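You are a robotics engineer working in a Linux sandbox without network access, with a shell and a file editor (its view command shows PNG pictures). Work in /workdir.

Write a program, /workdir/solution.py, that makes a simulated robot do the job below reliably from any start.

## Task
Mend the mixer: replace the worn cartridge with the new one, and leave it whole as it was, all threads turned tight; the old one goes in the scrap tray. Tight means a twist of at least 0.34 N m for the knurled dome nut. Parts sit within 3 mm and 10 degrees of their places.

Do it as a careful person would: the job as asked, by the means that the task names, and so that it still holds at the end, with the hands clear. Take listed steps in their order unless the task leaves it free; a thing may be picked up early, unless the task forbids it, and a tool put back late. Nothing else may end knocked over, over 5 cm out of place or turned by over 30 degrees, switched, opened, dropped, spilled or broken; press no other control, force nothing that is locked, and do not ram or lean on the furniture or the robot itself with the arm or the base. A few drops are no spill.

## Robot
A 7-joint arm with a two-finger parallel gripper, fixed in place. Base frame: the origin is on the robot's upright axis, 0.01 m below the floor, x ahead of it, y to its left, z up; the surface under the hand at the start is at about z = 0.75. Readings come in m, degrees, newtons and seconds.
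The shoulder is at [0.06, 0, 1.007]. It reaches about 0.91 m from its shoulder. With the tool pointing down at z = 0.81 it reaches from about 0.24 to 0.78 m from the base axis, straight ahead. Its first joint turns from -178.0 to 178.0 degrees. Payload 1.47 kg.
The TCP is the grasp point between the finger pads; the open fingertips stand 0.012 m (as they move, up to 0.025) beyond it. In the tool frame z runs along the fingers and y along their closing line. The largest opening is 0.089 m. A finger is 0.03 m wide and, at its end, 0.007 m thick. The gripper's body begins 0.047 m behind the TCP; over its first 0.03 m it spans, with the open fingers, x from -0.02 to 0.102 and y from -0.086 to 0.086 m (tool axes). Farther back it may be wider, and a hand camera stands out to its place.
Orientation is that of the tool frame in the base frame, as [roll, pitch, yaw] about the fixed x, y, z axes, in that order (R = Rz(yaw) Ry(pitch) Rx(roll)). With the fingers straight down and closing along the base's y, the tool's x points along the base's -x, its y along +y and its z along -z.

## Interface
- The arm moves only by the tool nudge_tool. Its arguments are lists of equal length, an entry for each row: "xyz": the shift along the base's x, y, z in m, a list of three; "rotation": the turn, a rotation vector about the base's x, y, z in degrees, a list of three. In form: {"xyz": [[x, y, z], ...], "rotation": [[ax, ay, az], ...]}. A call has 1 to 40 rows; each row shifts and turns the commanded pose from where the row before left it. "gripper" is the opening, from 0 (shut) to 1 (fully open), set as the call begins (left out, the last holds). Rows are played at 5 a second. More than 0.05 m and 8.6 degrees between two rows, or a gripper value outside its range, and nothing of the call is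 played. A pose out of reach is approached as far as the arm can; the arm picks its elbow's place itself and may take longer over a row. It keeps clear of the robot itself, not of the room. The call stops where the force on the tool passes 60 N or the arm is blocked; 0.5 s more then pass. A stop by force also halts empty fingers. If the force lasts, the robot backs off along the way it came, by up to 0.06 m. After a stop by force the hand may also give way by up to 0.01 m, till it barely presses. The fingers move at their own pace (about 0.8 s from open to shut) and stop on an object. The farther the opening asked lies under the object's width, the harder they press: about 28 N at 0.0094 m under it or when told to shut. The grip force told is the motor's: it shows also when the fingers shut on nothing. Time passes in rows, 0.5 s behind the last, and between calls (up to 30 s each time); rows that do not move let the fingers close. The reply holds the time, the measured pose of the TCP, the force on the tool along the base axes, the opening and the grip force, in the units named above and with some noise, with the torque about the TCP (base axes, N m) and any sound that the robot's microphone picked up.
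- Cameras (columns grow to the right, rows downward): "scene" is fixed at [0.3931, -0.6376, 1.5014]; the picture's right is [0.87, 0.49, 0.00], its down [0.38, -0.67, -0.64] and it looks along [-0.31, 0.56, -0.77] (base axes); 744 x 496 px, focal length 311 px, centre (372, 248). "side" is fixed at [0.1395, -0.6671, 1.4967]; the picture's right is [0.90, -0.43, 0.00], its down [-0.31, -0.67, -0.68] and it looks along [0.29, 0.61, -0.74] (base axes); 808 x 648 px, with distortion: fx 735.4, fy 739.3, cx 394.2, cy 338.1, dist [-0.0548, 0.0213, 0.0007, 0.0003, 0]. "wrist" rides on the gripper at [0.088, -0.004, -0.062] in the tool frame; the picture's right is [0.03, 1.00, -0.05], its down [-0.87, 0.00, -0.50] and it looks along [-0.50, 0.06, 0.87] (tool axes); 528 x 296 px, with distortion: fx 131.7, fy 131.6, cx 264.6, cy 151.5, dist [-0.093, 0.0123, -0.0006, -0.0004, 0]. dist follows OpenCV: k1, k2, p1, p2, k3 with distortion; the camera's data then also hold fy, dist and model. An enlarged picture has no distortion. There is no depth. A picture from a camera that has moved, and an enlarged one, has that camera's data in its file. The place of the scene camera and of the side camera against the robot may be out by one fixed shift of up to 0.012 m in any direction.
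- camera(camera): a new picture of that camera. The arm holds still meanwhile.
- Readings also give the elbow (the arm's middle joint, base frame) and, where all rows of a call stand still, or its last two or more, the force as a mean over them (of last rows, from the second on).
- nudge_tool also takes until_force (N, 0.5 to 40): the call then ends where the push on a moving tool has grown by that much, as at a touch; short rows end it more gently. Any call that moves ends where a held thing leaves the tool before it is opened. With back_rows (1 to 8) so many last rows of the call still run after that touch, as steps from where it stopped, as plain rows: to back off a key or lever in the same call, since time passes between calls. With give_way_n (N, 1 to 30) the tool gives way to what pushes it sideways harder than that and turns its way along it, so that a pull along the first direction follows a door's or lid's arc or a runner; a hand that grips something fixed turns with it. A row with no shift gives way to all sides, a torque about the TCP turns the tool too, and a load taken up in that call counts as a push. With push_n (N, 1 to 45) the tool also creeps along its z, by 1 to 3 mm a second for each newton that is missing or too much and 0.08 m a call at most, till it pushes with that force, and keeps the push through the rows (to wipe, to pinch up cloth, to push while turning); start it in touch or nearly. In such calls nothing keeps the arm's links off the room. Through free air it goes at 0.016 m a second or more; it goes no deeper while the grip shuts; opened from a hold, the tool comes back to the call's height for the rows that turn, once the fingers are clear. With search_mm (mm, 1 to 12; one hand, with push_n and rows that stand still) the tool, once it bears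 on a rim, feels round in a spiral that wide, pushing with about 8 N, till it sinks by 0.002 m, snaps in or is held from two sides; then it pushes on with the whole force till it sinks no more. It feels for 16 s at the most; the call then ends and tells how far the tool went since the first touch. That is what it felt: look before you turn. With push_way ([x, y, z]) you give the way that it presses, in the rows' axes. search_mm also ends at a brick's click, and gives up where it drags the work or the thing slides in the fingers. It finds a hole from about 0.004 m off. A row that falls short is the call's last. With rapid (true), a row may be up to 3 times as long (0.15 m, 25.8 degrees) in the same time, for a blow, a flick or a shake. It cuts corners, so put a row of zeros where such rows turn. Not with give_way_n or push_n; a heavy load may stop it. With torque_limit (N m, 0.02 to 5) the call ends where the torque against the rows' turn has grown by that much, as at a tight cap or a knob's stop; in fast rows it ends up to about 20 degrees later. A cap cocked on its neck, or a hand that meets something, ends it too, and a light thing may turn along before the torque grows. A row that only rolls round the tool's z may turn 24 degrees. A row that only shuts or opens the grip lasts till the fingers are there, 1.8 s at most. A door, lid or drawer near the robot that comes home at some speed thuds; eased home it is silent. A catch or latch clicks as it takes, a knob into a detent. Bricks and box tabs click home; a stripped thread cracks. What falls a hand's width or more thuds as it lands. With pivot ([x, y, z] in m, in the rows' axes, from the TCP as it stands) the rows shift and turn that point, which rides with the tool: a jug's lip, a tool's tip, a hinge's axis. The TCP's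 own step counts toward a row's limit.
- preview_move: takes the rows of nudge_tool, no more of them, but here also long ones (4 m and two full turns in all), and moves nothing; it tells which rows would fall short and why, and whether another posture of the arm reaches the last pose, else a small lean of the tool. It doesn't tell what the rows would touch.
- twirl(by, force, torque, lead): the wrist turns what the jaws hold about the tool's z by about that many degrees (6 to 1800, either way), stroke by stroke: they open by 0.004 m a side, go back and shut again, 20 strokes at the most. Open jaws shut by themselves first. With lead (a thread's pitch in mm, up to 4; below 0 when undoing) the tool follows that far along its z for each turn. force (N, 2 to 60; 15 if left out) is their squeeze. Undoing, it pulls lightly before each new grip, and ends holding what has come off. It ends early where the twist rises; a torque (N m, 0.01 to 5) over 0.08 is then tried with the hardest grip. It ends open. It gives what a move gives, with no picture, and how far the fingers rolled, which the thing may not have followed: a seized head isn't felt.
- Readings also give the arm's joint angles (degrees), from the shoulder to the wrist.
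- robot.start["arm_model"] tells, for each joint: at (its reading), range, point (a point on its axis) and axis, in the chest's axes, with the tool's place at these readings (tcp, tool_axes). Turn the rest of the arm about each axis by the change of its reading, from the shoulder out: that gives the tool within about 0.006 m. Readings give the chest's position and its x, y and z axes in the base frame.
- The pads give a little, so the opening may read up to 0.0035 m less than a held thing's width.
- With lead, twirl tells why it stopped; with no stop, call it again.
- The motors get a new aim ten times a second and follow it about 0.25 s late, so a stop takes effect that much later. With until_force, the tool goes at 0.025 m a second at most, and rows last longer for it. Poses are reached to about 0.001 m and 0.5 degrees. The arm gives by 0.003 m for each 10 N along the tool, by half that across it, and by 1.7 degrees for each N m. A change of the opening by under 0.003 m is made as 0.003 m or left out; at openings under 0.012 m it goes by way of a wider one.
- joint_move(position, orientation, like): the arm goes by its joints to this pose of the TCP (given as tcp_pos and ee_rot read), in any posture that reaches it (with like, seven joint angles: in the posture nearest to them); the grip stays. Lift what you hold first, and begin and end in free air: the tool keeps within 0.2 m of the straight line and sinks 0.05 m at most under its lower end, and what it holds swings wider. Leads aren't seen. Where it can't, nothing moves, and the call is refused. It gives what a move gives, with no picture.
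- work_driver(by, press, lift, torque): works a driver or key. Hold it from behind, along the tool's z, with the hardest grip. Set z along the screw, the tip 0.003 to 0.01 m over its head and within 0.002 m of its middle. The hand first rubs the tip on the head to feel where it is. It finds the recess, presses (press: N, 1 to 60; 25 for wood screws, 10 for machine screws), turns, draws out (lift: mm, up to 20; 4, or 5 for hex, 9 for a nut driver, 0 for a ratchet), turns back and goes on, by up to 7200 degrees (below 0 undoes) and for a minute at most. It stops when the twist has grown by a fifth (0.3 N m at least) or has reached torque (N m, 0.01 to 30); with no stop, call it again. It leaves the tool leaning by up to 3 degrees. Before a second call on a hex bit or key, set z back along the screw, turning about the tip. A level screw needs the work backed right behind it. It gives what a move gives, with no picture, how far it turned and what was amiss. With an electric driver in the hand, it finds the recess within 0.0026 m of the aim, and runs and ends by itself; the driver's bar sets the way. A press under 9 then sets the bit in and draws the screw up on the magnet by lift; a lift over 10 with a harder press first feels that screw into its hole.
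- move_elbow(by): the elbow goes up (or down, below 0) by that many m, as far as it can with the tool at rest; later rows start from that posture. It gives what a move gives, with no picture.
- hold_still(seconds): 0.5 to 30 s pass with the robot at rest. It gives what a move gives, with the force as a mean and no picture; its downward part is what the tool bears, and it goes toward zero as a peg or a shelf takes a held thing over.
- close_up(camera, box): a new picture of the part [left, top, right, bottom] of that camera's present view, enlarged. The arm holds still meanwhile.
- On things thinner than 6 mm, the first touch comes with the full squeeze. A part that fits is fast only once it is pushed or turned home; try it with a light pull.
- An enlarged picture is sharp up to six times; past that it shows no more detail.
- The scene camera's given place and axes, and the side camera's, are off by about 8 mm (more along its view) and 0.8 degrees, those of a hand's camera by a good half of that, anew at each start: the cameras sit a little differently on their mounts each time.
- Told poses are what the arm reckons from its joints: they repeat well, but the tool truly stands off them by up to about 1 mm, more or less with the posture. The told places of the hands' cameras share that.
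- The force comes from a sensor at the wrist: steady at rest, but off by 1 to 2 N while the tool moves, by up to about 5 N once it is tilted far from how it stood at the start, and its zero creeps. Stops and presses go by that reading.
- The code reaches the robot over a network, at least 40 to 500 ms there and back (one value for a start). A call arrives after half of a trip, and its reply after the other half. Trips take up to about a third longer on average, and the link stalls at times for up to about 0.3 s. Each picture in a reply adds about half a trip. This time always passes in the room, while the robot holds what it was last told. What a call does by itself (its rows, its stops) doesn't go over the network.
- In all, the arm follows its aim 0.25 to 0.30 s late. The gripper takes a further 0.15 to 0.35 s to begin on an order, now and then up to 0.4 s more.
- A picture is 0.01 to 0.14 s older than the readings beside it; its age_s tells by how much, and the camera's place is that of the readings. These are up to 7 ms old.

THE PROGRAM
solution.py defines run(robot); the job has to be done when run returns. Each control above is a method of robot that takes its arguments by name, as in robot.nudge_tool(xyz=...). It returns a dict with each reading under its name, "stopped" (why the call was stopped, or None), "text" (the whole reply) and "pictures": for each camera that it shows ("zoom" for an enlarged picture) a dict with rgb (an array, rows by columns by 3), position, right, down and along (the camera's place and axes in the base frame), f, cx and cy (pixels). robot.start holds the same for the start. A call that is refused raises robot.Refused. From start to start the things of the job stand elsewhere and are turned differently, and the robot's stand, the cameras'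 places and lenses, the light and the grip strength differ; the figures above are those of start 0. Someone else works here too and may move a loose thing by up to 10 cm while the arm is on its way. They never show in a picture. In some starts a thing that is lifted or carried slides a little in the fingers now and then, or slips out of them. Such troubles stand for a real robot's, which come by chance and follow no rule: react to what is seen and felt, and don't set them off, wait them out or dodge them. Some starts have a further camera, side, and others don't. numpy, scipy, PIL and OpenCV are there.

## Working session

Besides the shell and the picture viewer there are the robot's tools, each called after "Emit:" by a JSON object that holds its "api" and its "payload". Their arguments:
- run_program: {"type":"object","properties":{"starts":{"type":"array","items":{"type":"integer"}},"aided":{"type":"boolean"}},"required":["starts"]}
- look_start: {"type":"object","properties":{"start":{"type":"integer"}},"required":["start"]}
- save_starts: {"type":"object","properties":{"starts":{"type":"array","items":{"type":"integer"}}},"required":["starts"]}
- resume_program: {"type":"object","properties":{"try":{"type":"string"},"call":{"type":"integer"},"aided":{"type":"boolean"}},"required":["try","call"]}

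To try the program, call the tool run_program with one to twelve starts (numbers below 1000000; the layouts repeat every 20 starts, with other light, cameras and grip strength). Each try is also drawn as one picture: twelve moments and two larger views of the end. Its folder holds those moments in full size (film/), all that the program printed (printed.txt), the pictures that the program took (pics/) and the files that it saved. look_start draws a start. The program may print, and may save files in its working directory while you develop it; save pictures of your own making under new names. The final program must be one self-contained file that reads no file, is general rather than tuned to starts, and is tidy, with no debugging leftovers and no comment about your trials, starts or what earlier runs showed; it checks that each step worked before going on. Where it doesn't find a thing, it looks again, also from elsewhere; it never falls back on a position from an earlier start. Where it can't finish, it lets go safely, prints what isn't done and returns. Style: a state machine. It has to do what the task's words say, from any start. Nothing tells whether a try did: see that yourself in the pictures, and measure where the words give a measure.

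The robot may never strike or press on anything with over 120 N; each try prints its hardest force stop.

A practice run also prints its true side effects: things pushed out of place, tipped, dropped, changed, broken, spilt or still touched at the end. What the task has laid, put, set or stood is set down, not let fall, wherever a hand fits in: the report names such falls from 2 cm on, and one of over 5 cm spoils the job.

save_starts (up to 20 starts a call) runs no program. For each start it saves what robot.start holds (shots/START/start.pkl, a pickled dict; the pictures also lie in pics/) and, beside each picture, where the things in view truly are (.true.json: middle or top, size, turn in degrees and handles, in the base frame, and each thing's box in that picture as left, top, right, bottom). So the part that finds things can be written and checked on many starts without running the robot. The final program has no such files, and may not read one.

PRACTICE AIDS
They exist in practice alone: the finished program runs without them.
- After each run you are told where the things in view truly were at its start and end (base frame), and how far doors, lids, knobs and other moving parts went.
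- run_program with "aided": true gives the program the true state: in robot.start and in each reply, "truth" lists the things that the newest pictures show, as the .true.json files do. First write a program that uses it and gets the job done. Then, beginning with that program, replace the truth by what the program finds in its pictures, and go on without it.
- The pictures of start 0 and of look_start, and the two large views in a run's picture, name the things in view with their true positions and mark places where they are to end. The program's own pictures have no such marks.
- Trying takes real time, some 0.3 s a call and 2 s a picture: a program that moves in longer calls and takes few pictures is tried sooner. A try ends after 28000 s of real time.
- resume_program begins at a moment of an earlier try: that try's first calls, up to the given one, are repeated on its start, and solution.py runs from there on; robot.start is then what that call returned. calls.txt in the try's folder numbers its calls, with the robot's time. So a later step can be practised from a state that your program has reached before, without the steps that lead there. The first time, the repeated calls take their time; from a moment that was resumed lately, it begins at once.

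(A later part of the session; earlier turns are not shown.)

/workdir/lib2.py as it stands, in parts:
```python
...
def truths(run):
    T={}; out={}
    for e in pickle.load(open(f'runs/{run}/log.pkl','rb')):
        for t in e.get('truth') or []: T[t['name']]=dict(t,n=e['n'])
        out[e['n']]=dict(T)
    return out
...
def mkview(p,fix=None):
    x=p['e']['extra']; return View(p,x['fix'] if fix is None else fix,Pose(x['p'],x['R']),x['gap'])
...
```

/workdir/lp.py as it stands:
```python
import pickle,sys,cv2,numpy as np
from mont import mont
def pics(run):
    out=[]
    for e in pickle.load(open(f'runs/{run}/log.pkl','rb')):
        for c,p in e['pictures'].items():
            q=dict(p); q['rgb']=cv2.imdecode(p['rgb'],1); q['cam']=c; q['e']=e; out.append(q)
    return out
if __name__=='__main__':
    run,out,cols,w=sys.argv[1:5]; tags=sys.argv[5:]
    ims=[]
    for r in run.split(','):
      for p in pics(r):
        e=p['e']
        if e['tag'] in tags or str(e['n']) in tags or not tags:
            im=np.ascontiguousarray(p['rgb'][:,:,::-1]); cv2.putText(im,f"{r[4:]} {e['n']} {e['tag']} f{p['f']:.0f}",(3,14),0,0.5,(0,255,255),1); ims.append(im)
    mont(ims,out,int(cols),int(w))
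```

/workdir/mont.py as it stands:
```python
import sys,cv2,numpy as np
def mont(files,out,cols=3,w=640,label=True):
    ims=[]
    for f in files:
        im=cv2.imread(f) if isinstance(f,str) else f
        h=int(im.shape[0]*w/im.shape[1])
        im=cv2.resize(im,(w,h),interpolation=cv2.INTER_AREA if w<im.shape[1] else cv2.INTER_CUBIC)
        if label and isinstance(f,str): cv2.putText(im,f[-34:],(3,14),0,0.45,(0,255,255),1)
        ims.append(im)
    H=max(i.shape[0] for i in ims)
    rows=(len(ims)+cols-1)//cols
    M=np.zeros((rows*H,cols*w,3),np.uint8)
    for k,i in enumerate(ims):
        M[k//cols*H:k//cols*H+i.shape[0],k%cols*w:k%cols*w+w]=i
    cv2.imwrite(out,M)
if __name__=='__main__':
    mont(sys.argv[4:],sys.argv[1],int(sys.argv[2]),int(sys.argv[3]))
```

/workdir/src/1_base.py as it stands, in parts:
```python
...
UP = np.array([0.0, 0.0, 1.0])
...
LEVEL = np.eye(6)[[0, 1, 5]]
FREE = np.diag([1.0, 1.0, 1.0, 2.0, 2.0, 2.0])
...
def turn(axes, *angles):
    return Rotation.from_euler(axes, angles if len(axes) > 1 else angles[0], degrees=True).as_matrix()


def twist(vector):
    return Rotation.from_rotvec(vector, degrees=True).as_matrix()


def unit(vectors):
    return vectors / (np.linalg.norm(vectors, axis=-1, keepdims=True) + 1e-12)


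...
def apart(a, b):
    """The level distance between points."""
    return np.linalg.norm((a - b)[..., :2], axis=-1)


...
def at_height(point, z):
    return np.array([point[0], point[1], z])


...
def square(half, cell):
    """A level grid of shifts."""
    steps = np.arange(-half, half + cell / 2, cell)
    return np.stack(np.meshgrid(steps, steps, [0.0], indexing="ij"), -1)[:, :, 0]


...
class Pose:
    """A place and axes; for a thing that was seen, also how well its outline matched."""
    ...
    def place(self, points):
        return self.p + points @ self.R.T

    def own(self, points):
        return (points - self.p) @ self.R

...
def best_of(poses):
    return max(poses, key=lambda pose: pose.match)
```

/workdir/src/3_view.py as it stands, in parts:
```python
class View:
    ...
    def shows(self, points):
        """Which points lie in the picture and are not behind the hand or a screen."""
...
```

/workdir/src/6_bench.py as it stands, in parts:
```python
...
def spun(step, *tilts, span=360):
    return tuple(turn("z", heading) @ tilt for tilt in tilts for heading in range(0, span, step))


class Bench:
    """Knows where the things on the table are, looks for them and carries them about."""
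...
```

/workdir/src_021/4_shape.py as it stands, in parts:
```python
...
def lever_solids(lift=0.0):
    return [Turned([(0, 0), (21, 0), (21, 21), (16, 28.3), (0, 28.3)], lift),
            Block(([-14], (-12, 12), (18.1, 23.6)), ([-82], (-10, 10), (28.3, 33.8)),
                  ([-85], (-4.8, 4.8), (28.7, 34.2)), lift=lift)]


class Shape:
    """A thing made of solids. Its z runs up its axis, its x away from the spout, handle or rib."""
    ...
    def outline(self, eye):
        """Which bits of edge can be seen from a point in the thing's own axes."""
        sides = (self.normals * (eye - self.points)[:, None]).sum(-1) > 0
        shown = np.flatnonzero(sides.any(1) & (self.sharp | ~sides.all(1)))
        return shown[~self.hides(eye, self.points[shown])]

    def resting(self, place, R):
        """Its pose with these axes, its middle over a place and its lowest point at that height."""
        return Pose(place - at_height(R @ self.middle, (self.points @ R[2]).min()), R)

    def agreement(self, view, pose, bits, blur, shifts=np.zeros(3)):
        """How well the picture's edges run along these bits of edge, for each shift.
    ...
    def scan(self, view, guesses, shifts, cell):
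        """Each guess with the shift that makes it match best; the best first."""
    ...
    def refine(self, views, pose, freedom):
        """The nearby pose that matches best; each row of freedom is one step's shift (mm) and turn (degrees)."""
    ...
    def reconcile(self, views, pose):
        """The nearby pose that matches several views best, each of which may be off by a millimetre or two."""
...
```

View /workdir/m.png

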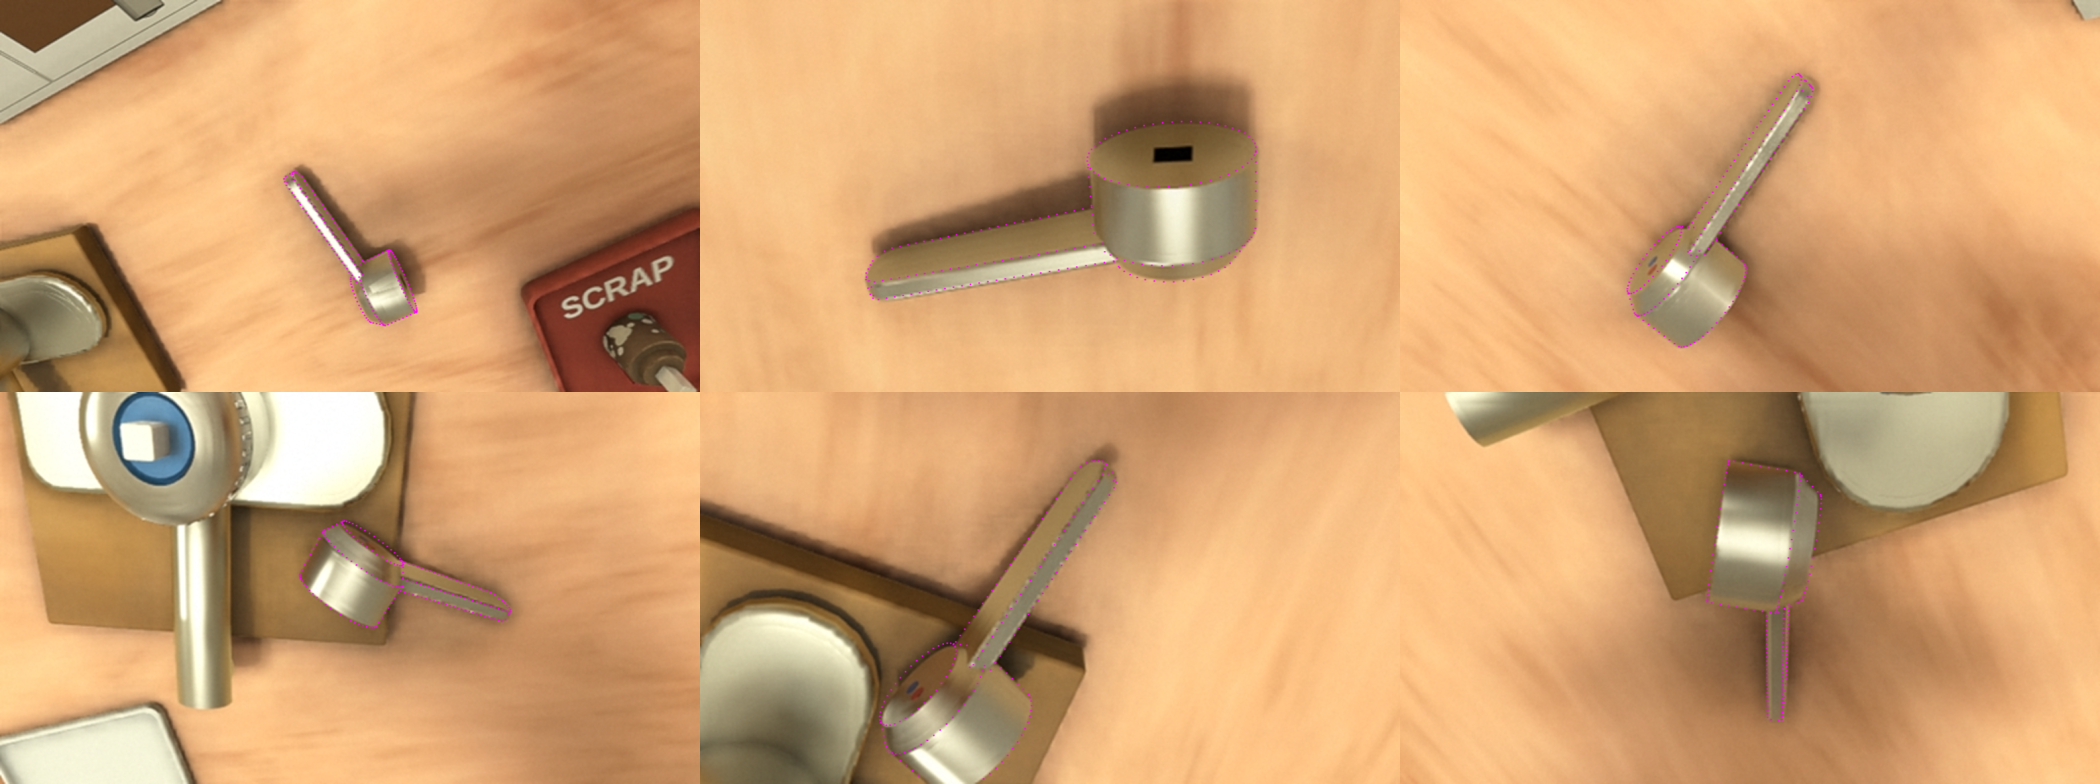

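```bash
cd /workdir && cat > t_l3.py <<'E'
from lib2 import *
run='024_start12'
P=pics(run); T=truths(run)
L={p['e']['n']:p for p in P}
x=L[26]['e']['extra']; s=x['s']; z=x['mixer'][0][2]
sh=Shape(lever_solids(),s)
rests=spun(8, np.eye(3), turn("xy", 90, -7), turn("xy", -90, -7), turn("xy", 180, 3))
def d(p,t): return f"m{p.match:.2f} {((p.place(np.array([-32.5,0,18])*sh.mm)-t['centre'])*1000).round()} {Rotation.from_matrix(p.R).as_euler('xyz',degrees=True).round()}"
for n in (22,59,42):
    v=mkview(L[n]); t=T[n]['mixer lever']; place=at_height(v.hand.p,z) if n!=42 else at_height(np.array(t['centre']),z)
    print(n,place-t['centre'])
    t0=time.time()
    found=sh.scan(v,[sh.resting(place+.003*UP,R) for R in rests],square(.06,.003),.003)
    print(time.time()-t0, math.ceil(0.35 * .003 * v.f / np.linalg.norm(v.eye.p - place)), v.f / np.linalg.norm(v.eye.p - place)/1000)
    for i,g in enumerate(found[:30]):
        if i<8 or apart(g.place(sh.middle),np.array(t['centre']))<.01:
            t0=time.time(); a=sh.refine([v],g,LEVEL); t1=time.time(); b=sh.refine([v],a,FREE); t2=time.time()
            print(i,d(g,t),'|',d(a,t),'|',d(b,t),round(t1-t0,2),round(t2-t1,2))
E
python3 t_l3.py
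```

```text
22 [ 0.01 -0.   -0.01]
3.787274122238159 2 1.1890126684921718
0 m0.24 [5. 3. 5.] [  90.   -7. -128.] | m0.30 [6. 1. 5.] [  90.   -7. -132.] | m0.37 [ 3. -1. -4.] [  90.  -12. -131.] 0.04 0.13
1 m0.20 [3. 2. 6.] [   0.    0. -120.] | m0.24 [3. 3. 6.] [   0.    0. -120.] | m0.33 [ 3. -2. -6.] [  20.  -14. -120.] 0.04 0.17
2 m0.19 [3. 2. 1.] [ 180.    3. -112.] | m0.27 [2. 1. 1.] [-180.    3. -109.] | m0.39 [ -6.   1. -31.] [ 140.    3. -124.] 0.03 0.2
3 m0.19 [ 8. -0.  5.] [  90.   -7. -136.] | m0.30 [6. 1. 5.] [  90.   -7. -132.] | m0.41 [ 4. -2. -3.] [  95.  -17. -129.] 0.03 0.15
4 m0.18 [6. 5. 6.] [   0.    0. -112.] | m0.24 [3. 3. 6.] [   0.    0. -120.] | m0.30 [ 3. -0. -1.] [  16.  -13. -116.] 0.04 0.17
5 m0.18 [-0.  2.  1.] [-180.    3. -104.] | m0.27 [2. 1. 1.] [-180.    3. -109.] | m0.39 [ -6.   1. -32.] [ 140.    3. -124.] 0.03 0.19
6 m0.16 [2. 3. 5.] [  90.   -7. -120.] | m0.30 [6. 1. 5.] [  90.   -7. -132.] | m0.37 [ 3. -1. -4.] [  90.  -12. -131.] 0.03 0.1
7 m0.15 [3. 5. 6.] [   0.    0. -104.] | m0.24 [3. 3. 6.] [   0.    0. -120.] | m0.33 [ 3. -2. -6.] [  20.  -14. -120.] 0.04 0.18
8 m0.14 [3. 8. 1.] [180.   3. -96.] | m0.27 [2. 1. 1.] [ 180.    3. -109.] | m0.39 [ -5.   2. -30.] [ 140.    2. -124.] 0.03 0.16
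9 m0.14 [-3.  2.  1.] [-180.    3. -120.] | m0.27 [2. 1. 1.] [-180.    3. -109.] | m0.39 [ -6.   1. -31.] [ 140.    2. -124.] 0.03 0.19
10 m0.13 [4. 2. 5.] [-90.  -7. -96.] | m0.17 [3. 3. 5.] [-90.  -7. -96.] | m0.20 [ 1.  0. -1.] [-88.  -0. -99.] 0.04 0.11
14 m0.13 [7. 2. 5.] [ -90.   -7. -104.] | m0.18 [4. 3. 5.] [-90.  -7. -99.] | m0.20 [ 1.  0. -1.] [-91.  -0. -99.] 0.03 0.12
17 m0.13 [-9.  2.  1.] [180.   3. -88.] | m0.27 [2. 1. 1.] [-180.    3. -109.] | m0.39 [ -6.   1. -31.] [ 140.    3. -124.] 0.03 0.14
19 m0.13 [-9. -1.  6.] [  0.   0. -96.] | m0.24 [3. 3. 6.] [   0.    0. -120.] | m0.33 [ 3. -2. -6.] [  20.  -14. -120.] 0.04 0.15
59 [-0.03  0.01 -0.03]
3.506859540939331 2 1.3979734063959355
0 m0.23 [-27.  70.  -6.] [-90.  -7.  48.] | m0.32 [-28.  72.  -6.] [-90.  -7.  46.] | m0.32 [-31.  71. -25.] [-84.  -4.  49.] 0.04 0.12
1 m0.22 [-84.  46.  -6.] [-90.  -7.  40.] | m0.26 [-81.  48.  -6.] [-90.  -7.  41.] | m0.34 [-86.  49. -11.] [-82.  -1.  41.] 0.03 0.15
2 m0.20 [-69.  70.  -6.] [-90.  -7.  56.] | m0.30 [-74.  60.  -6.] [-90.  -7.  41.] | m0.33 [-74.  58. -15.] [-82. -23.  39.] 0.04 0.12
3 m0.20 [-83.  62.  -6.] [  90.   -7. -152.] | m0.25 [-82.  63.  -6.] [  90.   -7. -152.] | m0.35 [-119.   75. -159.] [  78.   -9. -145.] 0.03 0.27
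4 m0.19 [-70.  61.  -6.] [ -90.   -7. -136.] | m0.20 [-69.  61.  -6.] [ -90.   -7. -141.] | m0.26 [-76.  68. -20.] [-119.  -13. -143.] 0.04 0.12
5 m0.18 [-79.  61.  -6.] [ -90.   -7. -128.] | m0.21 [-77.  61.  -6.] [ -90.   -7. -130.] | m0.26 [-76.  66. -19.] [-113.    2. -145.] 0.03 0.12
6 m0.18 [-59.  46. -10.] [180.   3.  24.] | m0.20 [-60.  49. -10.] [180.   3.  18.] | m0.21 [-57.  49.   1.] [173.   5.  16.] 0.03 0.1
7 m0.18 [-69.  62.  -6.] [-90.  -7.  32.] | m0.24 [-72.  58.  -6.] [-90.  -7.  38.] | m0.36 [-83.  55. -34.] [-82. -24.  37.] 0.04 0.11
13 m0.17 [ 2. -5. -6.] [ 90.  -7. 104.] | m0.30 [ 1. -3. -6.] [ 90.  -7. 104.] | m0.48 [ 3. -1. -1.] [ 85. -18. 102.] 0.02 0.13
17 m0.17 [  4.  -2. -10.] [180.   3. 120.] | m0.20 [  5.  -3. -10.] [180.   3. 118.] | m0.24 [  1.  -6. -35.] [-163.   12.  123.] 0.02 0.11
42 [ 0.    0.   -0.03]
3.448748826980591 2 1.0652595974979904
0 m0.17 [ 33.  42. -10.] [ 180.    3. -136.] | m0.22 [ 35.  41. -10.] [-180.    3. -139.] | m0.27 [ 32.  44. -19.] [ 171.   17. -149.] 0.04 0.1
1 m0.16 [ 33.  42. -10.] [ 180.    3. -144.] | m0.22 [ 35.  41. -10.] [ 180.    3. -139.] | m0.26 [ 32.  44. -19.] [ 171.   17. -149.] 0.03 0.12
2 m0.16 [-5.  3. -6.] [ 90.  -7. 112.] | m0.23 [-6.  5. -6.] [ 90.  -7. 108.] | m0.50 [-0.  0. -2.] [ 89. -24. 102.] 0.03 0.13
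3 m0.15 [45. 31. -6.] [  90.   -7. -144.] | m0.25 [44. 31. -6.] [  90.   -7. -144.] | m0.29 [43. 33. -9.] [  93.   -3. -147.] 0.03 0.08
4 m0.15 [ -3.   3. -10.] [180.   3. 120.] | m0.21 [ -2.   0. -10.] [180.   3. 123.] | m0.32 [14. -5. 14.] [158.  -7. 111.] 0.03 0.13
5 m0.15 [ 33.  42. -10.] [-180.    3. -152.] | m0.22 [ 35.  41. -10.] [-180.    3. -139.] | m0.26 [ 32.  45. -19.] [ 172.   17. -149.] 0.03 0.11
6 m0.15 [39. 36. -5.] [   0.    0. -160.] | m0.20 [38. 38. -5.] [   0.    0. -157.] | m0.24 [ 26.  49. -27.] [ -24.  -16. -143.] 0.03 0.16
7 m0.14 [ 33.  45. -10.] [ 180.    3. -128.] | m0.22 [ 35.  41. -10.] [-180.    3. -139.] | m0.26 [ 31.  45. -20.] [ 172.   16. -148.] 0.03 0.1
8 m0.14 [ -6.   6. -10.] [180.   3. 128.] | m0.21 [ -5.   5. -10.] [180.   3. 124.] | m0.29 [ -6.   4. -12.] [169. -18. 111.] 0.02 0.07
16 m0.13 [  9.  -4. -10.] [180.   3. 104.] | m0.15 [  6.  -1. -10.] [180.   3. 112.] | m0.18 [10. -5. -5.] [169. -16.  94.] 0.03 0.11
17 m0.13 [-8.  3. -6.] [ 90.  -7. 104.] | m0.23 [-6.  5. -6.] [ 90.  -7. 108.] | m0.50 [-0.  0. -2.] [ 89. -24. 102.] 0.03 0.11
23 m0.12 [  3.   3. -10.] [180.   3. 112.] | m0.15 [  6.  -1. -10.] [180.   3. 112.] | m0.25 [18. -6. 20.] [-176.  -15.  107.] 0.03 0.1
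```

```bash
cd /workdir && ls runs | tr '\n' ' '; cat > mkcases.py <<'E'
from lib2 import *
import re
cases=[]
for d in sorted(glob.glob('runs/02*'))+sorted(glob.glob('runs/03*')):
    run=d[5:]
    if not os.path.exists(d+'/trace.txt') or not os.path.exists(d+'/log.pkl'): continue
    P=pics(run); T=truths(run); L={p['e']['n']:p for p in P}
    for line in open(d+'/trace.txt'):
        m=re.match(r'\s*(\d+)\s+examine = True.*? (lever|nut|new cartridge|worn cartridge) m(\S+).*ERR (\[.*\]).*truetilt(\d+)',line)
        if not m: continue
        n=int(m[1]); ex=[k for k in L if k<=n and L[k]['e']['tag']=='examine'][-2:]; f=[k for k in L if k<n and L[k]['e']['tag']=='find'][-1]
        name={'lever':'mixer lever','nut':'knurled dome nut'}.get(m[2],m[2])
        ps=[]
        for k in [f]+ex:
            p=dict(L[k]); p['rgb']=cv2.imencode('.png',p['rgb'])[1]; p['e']=dict(extra=p['e']['extra'],n=k); ps.append(p)
        cases.append(dict(run=run,n=n,part=m[2],t=T[n][name],ps=ps,old=(float(m[3]),m[4])))
pickle.dump(cases,open('cases.pkl','wb'))
print(len(cases))
for c in cases:
    if c['t']['tilt']>10 or c['old'][0]<.38: print(c['run'],c['n'],c['part'],c['t']['tilt'],c['old'])
E
python3 mkcases.py
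```

```text
002_start0 003_start0 004_start0 005_start0 006_start0 007_start0 008_start0 009_start0 010_start0 011_start0 012_start0 013_start12 013_start2 014_start2 015_start1 015_start10 015_start11 015_start12 015_start2 015_start3 015_start4 015_start5 015_start6 015_start7 015_start8 015_start9 016_start5 017_start5 018_start0 018_start1 019_start1 020_start0 020_start12 020_start2 020_start3 020_start4 020_start5 020_start6 020_start9 021_start10 021_start11 021_start12 021_start13 021_start14 021_start15 021_start16 021_start17 021_start18 021_start4 021_start7 021_start8 023_start11 023_start12 023_start13 023_start17 023_start19 023_start20 023_start23 023_start26 023_start31 023_start34 023_start35 023_start37 024_start12 284
020_start0 179 new cartridge 0 (0.37, '[-0.2  0.2 -0.3]')
020_start0 290 nut 0 (0.3, '[ 0.  -0.2 -0.5]')
020_start12 511 new cartridge 0 (0.28, '[-0.3  1.4 -0.5]')
020_start12 627 nut 0 (0.3, '[ 0.7  1.6 -0.7]')
020_start12 661 worn cartridge 0 (0.37, '[-0.1  1.7  0.1]')
020_start2 262 nut 0 (0.36, '[-0.9  0.2 -1.8]')
020_start9 48 new cartridge 0 (0.3, '[0.4 0.6 0.3]')
020_start9 101 lever 175 (0.54, '[ 0.   0.6 -0.8]')
020_start9 247 worn cartridge 0 (0.34, '[ 1.3 -0.1  1. ]')
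020_start9 357 nut 0 (0.35, '[ 0.4  0.1 -0.6]')
020_start9 414 nut 0 (0.35, '[-0.2  0.2 -0.4]')
020_start9 510 lever 175 (0.47, '[ 0.6  0.5 -0.7]')
020_start9 530 lever 90 (0.4, '[-0.7  1.8 -1.1]')
021_start13 334 worn cartridge 2 (0.32, '[0.2 0.3 0.4]')
021_start7 323 nut 0 (0.37, '[ 1.3 -0.1 -0.7]')
023_start12 90 lever 175 (0.49, '[ 0.7  0.7 -0.5]')
023_start12 395 lever 175 (0.47, '[ 0.6  0.6 -0.5]')
023_start12 415 lever 90 (0.41, '[ 1.6  0.9 -1.4]')
023_start12 440 lever 90 (0.41, '[0.6 0.8 0.4]')
023_start12 448 lever 90 (0.39, '[0.7 1.  0. ]')
023_start12 463 lever 90 (0.39, '[ 0.9  1.1 -0.2]')
023_start12 471 lever 90 (0.31, '[ 2.3  0.1 -6.3]')
023_start12 479 lever 90 (0.37, '[ 0.7  1.3 -0.6]')
023_start12 487 lever 90 (0.34, '[ 2.1 -0.1 -6. ]')
023_start12 495 lever 90 (0.34, '[ 2.1 -0.2 -5.6]')
023_start20 563 lever 90 (0.36, '[-0.7 -0.9 -5. ]')
023_start20 581 lever 90 (0.38, '[-0.1 -0.1 -0.9]')
024_start12 9 lever 90 (0.32, '[ 2.2 -0.2 -6.3]')
024_start12 26 lever 90 (0.34, '[ 1.8 -1.5 -5.1]')
024_start12 609 lever 90 (0.33, '[ 1.8  0.4 -1.1]')
```

```bash
cd /workdir && cat > t_cases.py <<'E'
from lib2 import *
from multiprocessing import Pool
CASES=pickle.load(open('cases.pkl','rb'))
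class FT:
    def __init__(s,z): s.z=z
    def patches(s,*a): return [np.zeros(3)]*3
def setup(c):
    ps=[dict(p,rgb=cv2.imdecode(p['rgb'],1)) for p in c['ps']]; x=ps[0]['e']['extra']
    b=Bench(None,None,Pose(*x['mixer']),x['s'],FT(x['mixer'][0][2])); b.mixer.shape=b.stages[x['stage']]
    part={p.name:p for p in (b.lever,b.nut,b.worn,b.new)}[c['part']]
    vs=[mkview(p) for p in ps]
    for v in vs: v.screens=[(b.mixer.shape,b.mixer.pose)]
    return b,part,vs,at_height(vs[0].hand.p,b.table.z)
def err(c,part,p):
    e=(p.place(np.array({'lever':[-32.5,0,18],'nut':[0,0,16]}.get(part.name,[-1,0,34]))*part.shape.mm)-c['t']['centre'])*1000
    return e, math.degrees(math.acos(np.clip(p.R[2,2],-1,1)))-c['t']['tilt']
E
cat > t_c1.py <<'E'
from t_cases import *
def refine(self, views, pose, freedom, blurs=(3,1,0)):
    def moved(x):
        R = twist(x @ freedom[:, 3:]) @ pose.R
        return Pose(pose.place(self.middle) + 0.001 * x @ freedom[:, :3] - R @ self.middle, R)
    def matches(trial):
        return [self.agreement(view, trial, bits, blur) for view, bits in zip(views, outlines)]
    for blur in blurs:
        outlines = [self.outline(pose.own(view.eye.p)) for view in views]
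        outlines = [bits[view.shows(pose.place(self.points[bits]))] for view, bits in zip(views, outlines)]
        simplex = np.eye(len(freedom) + 1, len(freedom), -1) * 0.3 * (1 + blur)
        pose = moved(optimize.minimize(lambda x: -np.mean(matches(moved(x))), simplex[0], method="Nelder-Mead",
                                       options={"initial_simplex": simplex, "xatol": 0.03, "fatol": 1.0}).x)
    return Pose(pose.p, pose.R, min(matches(pose)))
Shape.refine=refine
def job(c):
    b,part,vs,place=setup(c); sh=part.shape; v=vs[0]
    found=sh.scan(v,[sh.resting(place+.003*UP,R) for R in part.rests],square(.06,.003),.003)
    out=f"{c['run']} {c['n']} {c['part'][:5]} {c['t']['tilt']}"
    def show(p): e,t=err(c,part,p); return f" | m{p.match:.2f} {e.round(1)} {t:.0f}"
    def near(f):
        f=[p for p in f if apart(p.place(sh.middle),np.array(c['t']['centre']))<.02]; return f
    f8=near([sh.refine([v],g,LEVEL) for g in found[:8]])
    if not f8: return out+' none'
    middle=best_of(f8).place(sh.middle); sight=np.arange(-0.008, 0.03, 0.002)[:, None] * unit(v.eye.p - middle)
    g=sh.scan(vs[1],[p for p in f8 if p.match>.27] or f8,sight,.004)[:3]
    A=best_of(sh.reconcile(vs,x) for x in g); out+=show(A)
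    out+=show(best_of(sh.reconcile(vs,sh.refine(vs,x,FREE,(7,))) for x in g))
    g2=sh.scan(vs[1],f8,sight+square(.006,.002)[:,:,None],.003)[:3]
    out+=show(best_of(sh.reconcile(vs,x) for x in g2))
    g3=[sh.scan(w,[sh.resting(at_height(middle,place[2]),R) for R in part.rests],sight[::2]+square(.004,.002)[:,:,None],.003)[0] for w in vs[1:]]
    out+=show(best_of(sh.reconcile(vs,x) for x in g3))
    return out
if __name__=='__main__':
    with Pool(2) as p:
        for o in p.imap(job,[c for c in CASES if c['t']['tilt']>10]): print(o)
E
OMP_NUM_THREADS=1 python3 t_c1.py
```

```text
020_start9 101 lever 175 | m0.57 [ 0.   0.6 -0.6] 1 | m0.57 [ 0.   0.6 -0.7] 1 | m0.57 [ 0.   0.6 -0.7] 1 | m0.57 [ 0.   0.6 -0.6] 1
020_start9 510 lever 175 | m0.57 [ 0.6  0.6 -0.2] 0 | m0.57 [ 0.6  0.6 -0.1] 0 | m0.57 [ 0.6  0.6 -0.1] 0 | m0.57 [ 0.6  0.6 -0.2] 0
020_start9 530 lever 90 | m0.40 [-0.7  1.7 -1.2] -1 | m0.40 [-0.7  1.7 -1.2] -1 | m0.40 [-0.7  1.7 -1.2] -1 | m0.40 [-0.7  1.8 -1.1] -1
023_start12 90 lever 175 | m0.49 [ 0.7  0.7 -0.5] 1 | m0.49 [ 0.7  0.7 -0.5] 1 | m0.49 [ 0.7  0.7 -0.5] 1 | m0.49 [ 0.7  0.8 -0.5] 1
023_start12 395 lever 175 | m0.47 [ 0.6  0.6 -0.5] 1 | m0.47 [ 0.6  0.6 -0.5] 1 | m0.47 [ 0.6  0.6 -0.5] 1 | m0.47 [ 0.6  0.6 -0.5] 1
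023_start12 415 lever 90 | m0.41 [ 1.6  0.9 -1.4] -1 | m0.42 [ 1.8  0.6 -0.6] -1 | m0.42 [ 1.6  0.9 -1.4] -1 | m0.41 [ 1.6  0.9 -1.4] -1
023_start12 440 lever 90 | m0.39 [ 0.9  1.1 -0.3] 1 | m0.38 [ 0.8  1.2 -0.4] 0 | m0.38 [ 0.9  1.2 -0.5] 1 | m0.41 [0.7 0.8 0.4] 0
023_start12 448 lever 90 | m0.33 [ 2.1 -0.4 -6.2] 2 | m0.34 [ 2.1 -0.5 -6. ] 2 | m0.33 [ 2.1 -0.4 -6.2] 2 | m0.41 [0.5 0.6 0.7] 1
023_start12 463 lever 90 | m0.39 [ 0.9  1.1 -0.2] 1 | m0.39 [ 0.9  1.1 -0.1] 1 | m0.39 [ 0.9  1.1 -0.2] 1 | m0.39 [ 0.9  1.1 -0.2] 1
023_start12 471 lever 90 | m0.40 [0.6 0.9 0.4] 1 | m0.32 [ 2.1 -0.1 -6.2] 2 | m0.40 [0.6 0.9 0.4] 1 | m0.40 [0.6 0.9 0.4] 1
023_start12 479 lever 90 | m0.37 [ 0.6  1.2 -0.5] 1 | m0.37 [ 0.6  1.2 -0.5] 1 | m0.37 [ 0.6  1.2 -0.5] 1 | m0.37 [ 0.7  1.3 -0.6] 1
023_start12 487 lever 90 | m0.40 [0.7 0.8 0.3] 1 | m0.40 [0.7 0.8 0.3] 1 | m0.40 [0.7 0.8 0.2] 1 | m0.40 [0.7 0.8 0.3] 1
023_start12 495 lever 90 | m0.32 [ 2.1 -0.3 -5.6] 2 | m0.33 [ 2.2 -0.3 -5.6] 2 | m0.32 [ 2.1 -0.3 -5.6] 2 | m0.38 [1.  1.1 0.1] 1
023_start20 563 lever 90 | m0.36 [-0.7 -0.8 -4.9] -1 | m0.35 [-0.7 -0.9 -5.1] -1 | m0.36 [-0.7 -0.8 -4.9] -1 | m0.36 [-0.7 -0.8 -4.9] -1
023_start20 581 lever 90 | m0.38 [-0.2 -0.1 -1. ] -2 | m0.38 [-0.1 -0.3 -0.9] -2 | m0.38 [-0.2 -0.1 -0.9] -2 | m0.38 [-0.1 -0.1 -0.8] -2
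024_start12 9 lever 90 | m0.31 [ 2.2 -0.1 -6.3] 2 | m0.32 [ 2.2 -0.1 -6.3] 2 | m0.40 [0.6 0.8 0.2] 1 | m0.40 [0.6 0.8 0.2] 1
024_start12 26 lever 90 | m0.34 [ 1.8 -1.4 -5.1] 0 | m0.34 [ 1.8 -1.5 -5.1] 0 | m0.35 [ 1.8 -1.4 -5.1] -0 | m0.41 [ 1.4 -0.2  0.4] 0
024_start12 609 lever 90 none
```

```bash
cd /workdir && cat > t_c2.py <<'E'
from t_cases import *
run='024_start12'
P=[p for p in pics(run) if p['e']['tag']=='find' and p['cam']=='zoom' and 40<p['e']['n']<175]; T=truths(run)
def job(p):
    x=p['e']['extra']; n=p['e']['n']
    b=Bench(None,None,Pose(*x['mixer']),x['s'],FT(x['mixer'][0][2])); b.mixer.shape=b.stages[x['stage']]
    v=mkview(p); v.screens=[(b.mixer.shape,b.mixer.pose)]; place=at_height(v.hand.p,b.table.z)
    out=f'{n}'
    for part,name in ((b.lever,'mixer lever'),(b.nut,'knurled dome nut'),(b.worn,'worn cartridge')):
        sh=part.shape; c=np.array(T[n][name]['centre'])
        found=sh.scan(v,[sh.resting(place+.003*UP,R) for R in part.rests],square(.09,.003),.003)[:30]
        A=[sh.refine([v],g,LEVEL) for g in found]; B=[sh.refine([v],g,FREE[[0,1,3,4,5]]) for g in found]; C=[sh.refine([v],g,FREE) for g in found]
        C=[q for q in C if -.015<q.place(sh.points)[:,2].min()-b.table.z<.035]
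        out+='  ||'
        for F in (A,B,C):
            t=[q.match for q in F if apart(q.place(sh.middle),c)<.02]; f=[q.match for q in F if apart(q.place(sh.middle),c)>=.02]
            out+=f" {max(f,default=0):.2f}"+(f"/T{max(t):.2f}" if t else '      ')
    return out
if __name__=='__main__':
    with Pool(2) as p:
        for o in p.imap(job,P): print(o)
E
time OMP_NUM_THREADS=1 python3 t_c2.py
```

```text
Still running in the background as job /tmp/bash_jobs.1000/7480aa443205 (pid 6731).
```

```bash
cat /tmp/bash_jobs.1000/7480aa443205/std*
```

```text
real	13m59.992s
user	27m10.893s
sys	0m29.815s
42  || 0.19/T0.22 0.23/T0.47 0.25/T0.50  || 0.18       0.24       0.22        || 0.14       0.22       0.25      
45  || 0.20/T0.27 0.23/T0.50 0.23/T0.50  || 0.18       0.20       0.23        || 0.18       0.24       0.22      
47  || 0.41/T0.28 0.42/T0.48 0.39/T0.49  || 0.27/T0.24 0.38/T0.33 0.39/T0.29  || 0.32       0.31       0.27      
49  || 0.19       0.28       0.27        || 0.22       0.33       0.32        || 0.16       0.20       0.23      
51  || 0.21/T0.43 0.23/T0.35 0.23/T0.44  || 0.21       0.27       0.30        || 0.14       0.17       0.14      
53  || 0.26       0.26       0.26        || 0.27       0.37       0.35        || 0.14/T0.53 0.17/T0.53 0.20/T0.54
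55  || 0.15       0.17       0.16        || 0.15       0.27       0.26        || 0.16       0.24       0.32      
57  || 0.26       0.27       0.29        || 0.23       0.36       0.44        || 0.19/T0.48 0.25/T0.48 0.20/T0.49
59  || 0.34/T0.30 0.41/T0.47 0.48/T0.48  || 0.30       0.35       0.35        || 0.33       0.31       0.32      
74  || 0.29       0.33       0.33        || 0.38       0.37       0.33        || 0.19       0.23       0.21      
76  || 0.39       0.39       0.36        || 0.33/T0.37 0.38/T0.36 0.39/T0.43  || 0.26       0.33       0.26      
78  || 0.22       0.22       0.23        || 0.33       0.34       0.37        || 0.14       0.20       0.18      
80  || 0.23       0.25       0.29        || 0.33       0.34       0.35        || 0.19/T0.62 0.18/T0.62 0.22/T0.62
82  || 0.46       0.52       0.48        || 0.31/T0.00 0.35/T0.00 0.36/T0.00  || 0.36       0.37       0.30      
93  || 0.22       0.25       0.29        || 0.34       0.37       0.33        || 0.18       0.24       0.20      
95  || 0.25       0.29       0.30        || 0.30       0.39       0.39        || 0.16/T0.47 0.21/T0.48 0.21/T0.48
97  || 0.21       0.20       0.21        || 0.24       0.25       0.27        || 0.15       0.19       0.18      
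99  || 0.18       0.21       0.23        || 0.19       0.24       0.25        || 0.13       0.15       0.14      
101  || 0.29       0.44       0.33        || 0.25       0.26       0.26        || 0.24       0.22       0.35      
103  || 0.24       0.25       0.21        || 0.23       0.23       0.23        || 0.11       0.13       0.13      
105  || 0.19       0.25       0.21        || 0.21       0.22       0.24        || 0.15       0.17       0.16      
107  || 0.18       0.25       0.24        || 0.26       0.26       0.26        || 0.15       0.17       0.17      
109  || 0.36       0.43       0.41        || 0.21/T0.23 0.30/T0.21 0.27        || 0.21       0.23       0.23      
111  || 0.22       0.26       0.23        || 0.18       0.23       0.26        || 0.16       0.19       0.16      
113  || 0.23       0.26       0.25        || 0.30       0.34       0.35        || 0.13       0.14       0.14      
115  || 0.17       0.23       0.22        || 0.18       0.22       0.26        || 0.12       0.17       0.17      
117  || 0.23       0.23       0.25        || 0.19       0.22       0.30        || 0.13       0.18       0.16      
119  || 0.19       0.25       0.25        || 0.15       0.22       0.23        || 0.15       0.18       0.19      
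121  || 0.23       0.22       0.19        || 0.21       0.20       0.23        || 0.11       0.16       0.17      
123  || 0.18       0.20       0.18        || 0.30       0.30       0.33        || 0.15       0.18       0.18      
125  || 0.16       0.19       0.22        || 0.20       0.24       0.25        || 0.16       0.19       0.19      
127  || 0.19       0.22       0.22        || 0.23       0.24       0.24        || 0.12       0.17       0.17      
129  || 0.21       0.22       0.25        || 0.23       0.23       0.25        || 0.16       0.15       0.17      
131  || 0.19       0.36       0.37        || 0.21       0.31       0.32        || 0.12       0.14       0.15      
133  || 0.12       0.18       0.18        || 0.12       0.17       0.17        || 0.09       0.13       0.14      
135  || 0.20       0.28       0.28        || 0.25       0.27       0.26        || 0.16       0.21       0.21      
137  || 0.16       0.18       0.18        || 0.21       0.22       0.24        || 0.12       0.14       0.14      
139  || 0.17       0.17       0.19        || 0.28       0.22       0.17        || 0.11       0.14       0.14      
141  || 0.19       0.20       0.20        || 0.11       0.14       0.15        || 0.09       0.11       0.10      
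143  || 0.19       0.22       0.23        || 0.15       0.28       0.22        || 0.15       0.22       0.13      
145  || 0.16       0.21       0.21        || 0.20       0.26       0.26        || 0.13       0.18       0.15      
147  || 0.19       0.23       0.23        || 0.17       0.18       0.20        || 0.14       0.17       0.19      
149  || 0.14       0.20       0.23        || 0.21       0.25       0.26        || 0.12       0.14       0.14      
151  || 0.17       0.19       0.20        || 0.19       0.23       0.23        || 0.16       0.18       0.17      
159  || 0.16       0.19       0.19        || 0.21       0.21       0.24        || 0.14       0.16       0.14      
161  || 0.14       0.15       0.15        || 0.16       0.16       0.19        || 0.11       0.12       0.14      
163  || 0.17       0.21       0.19        || 0.15       0.20       0.19        || 0.13       0.20       0.19      
165  || 0.32       0.33       0.34        || 0.16       0.18       0.19        || 0.16       0.23       0.31      
167  || 0.16       0.21       0.21        || 0.20       0.26       0.26        || 0.11       0.15       0.15      
169  || 0.22       0.27       0.28        || 0.20       0.25       0.25        || 0.13       0.17       0.15      
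171  || 0.15       0.17       0.17        || 0.21       0.23       0.25        || 0.13       0.14       0.14      
173  || 0.22       0.19       0.19        || 0.22       0.20       0.26        || 0.16       0.21       0.17      
```

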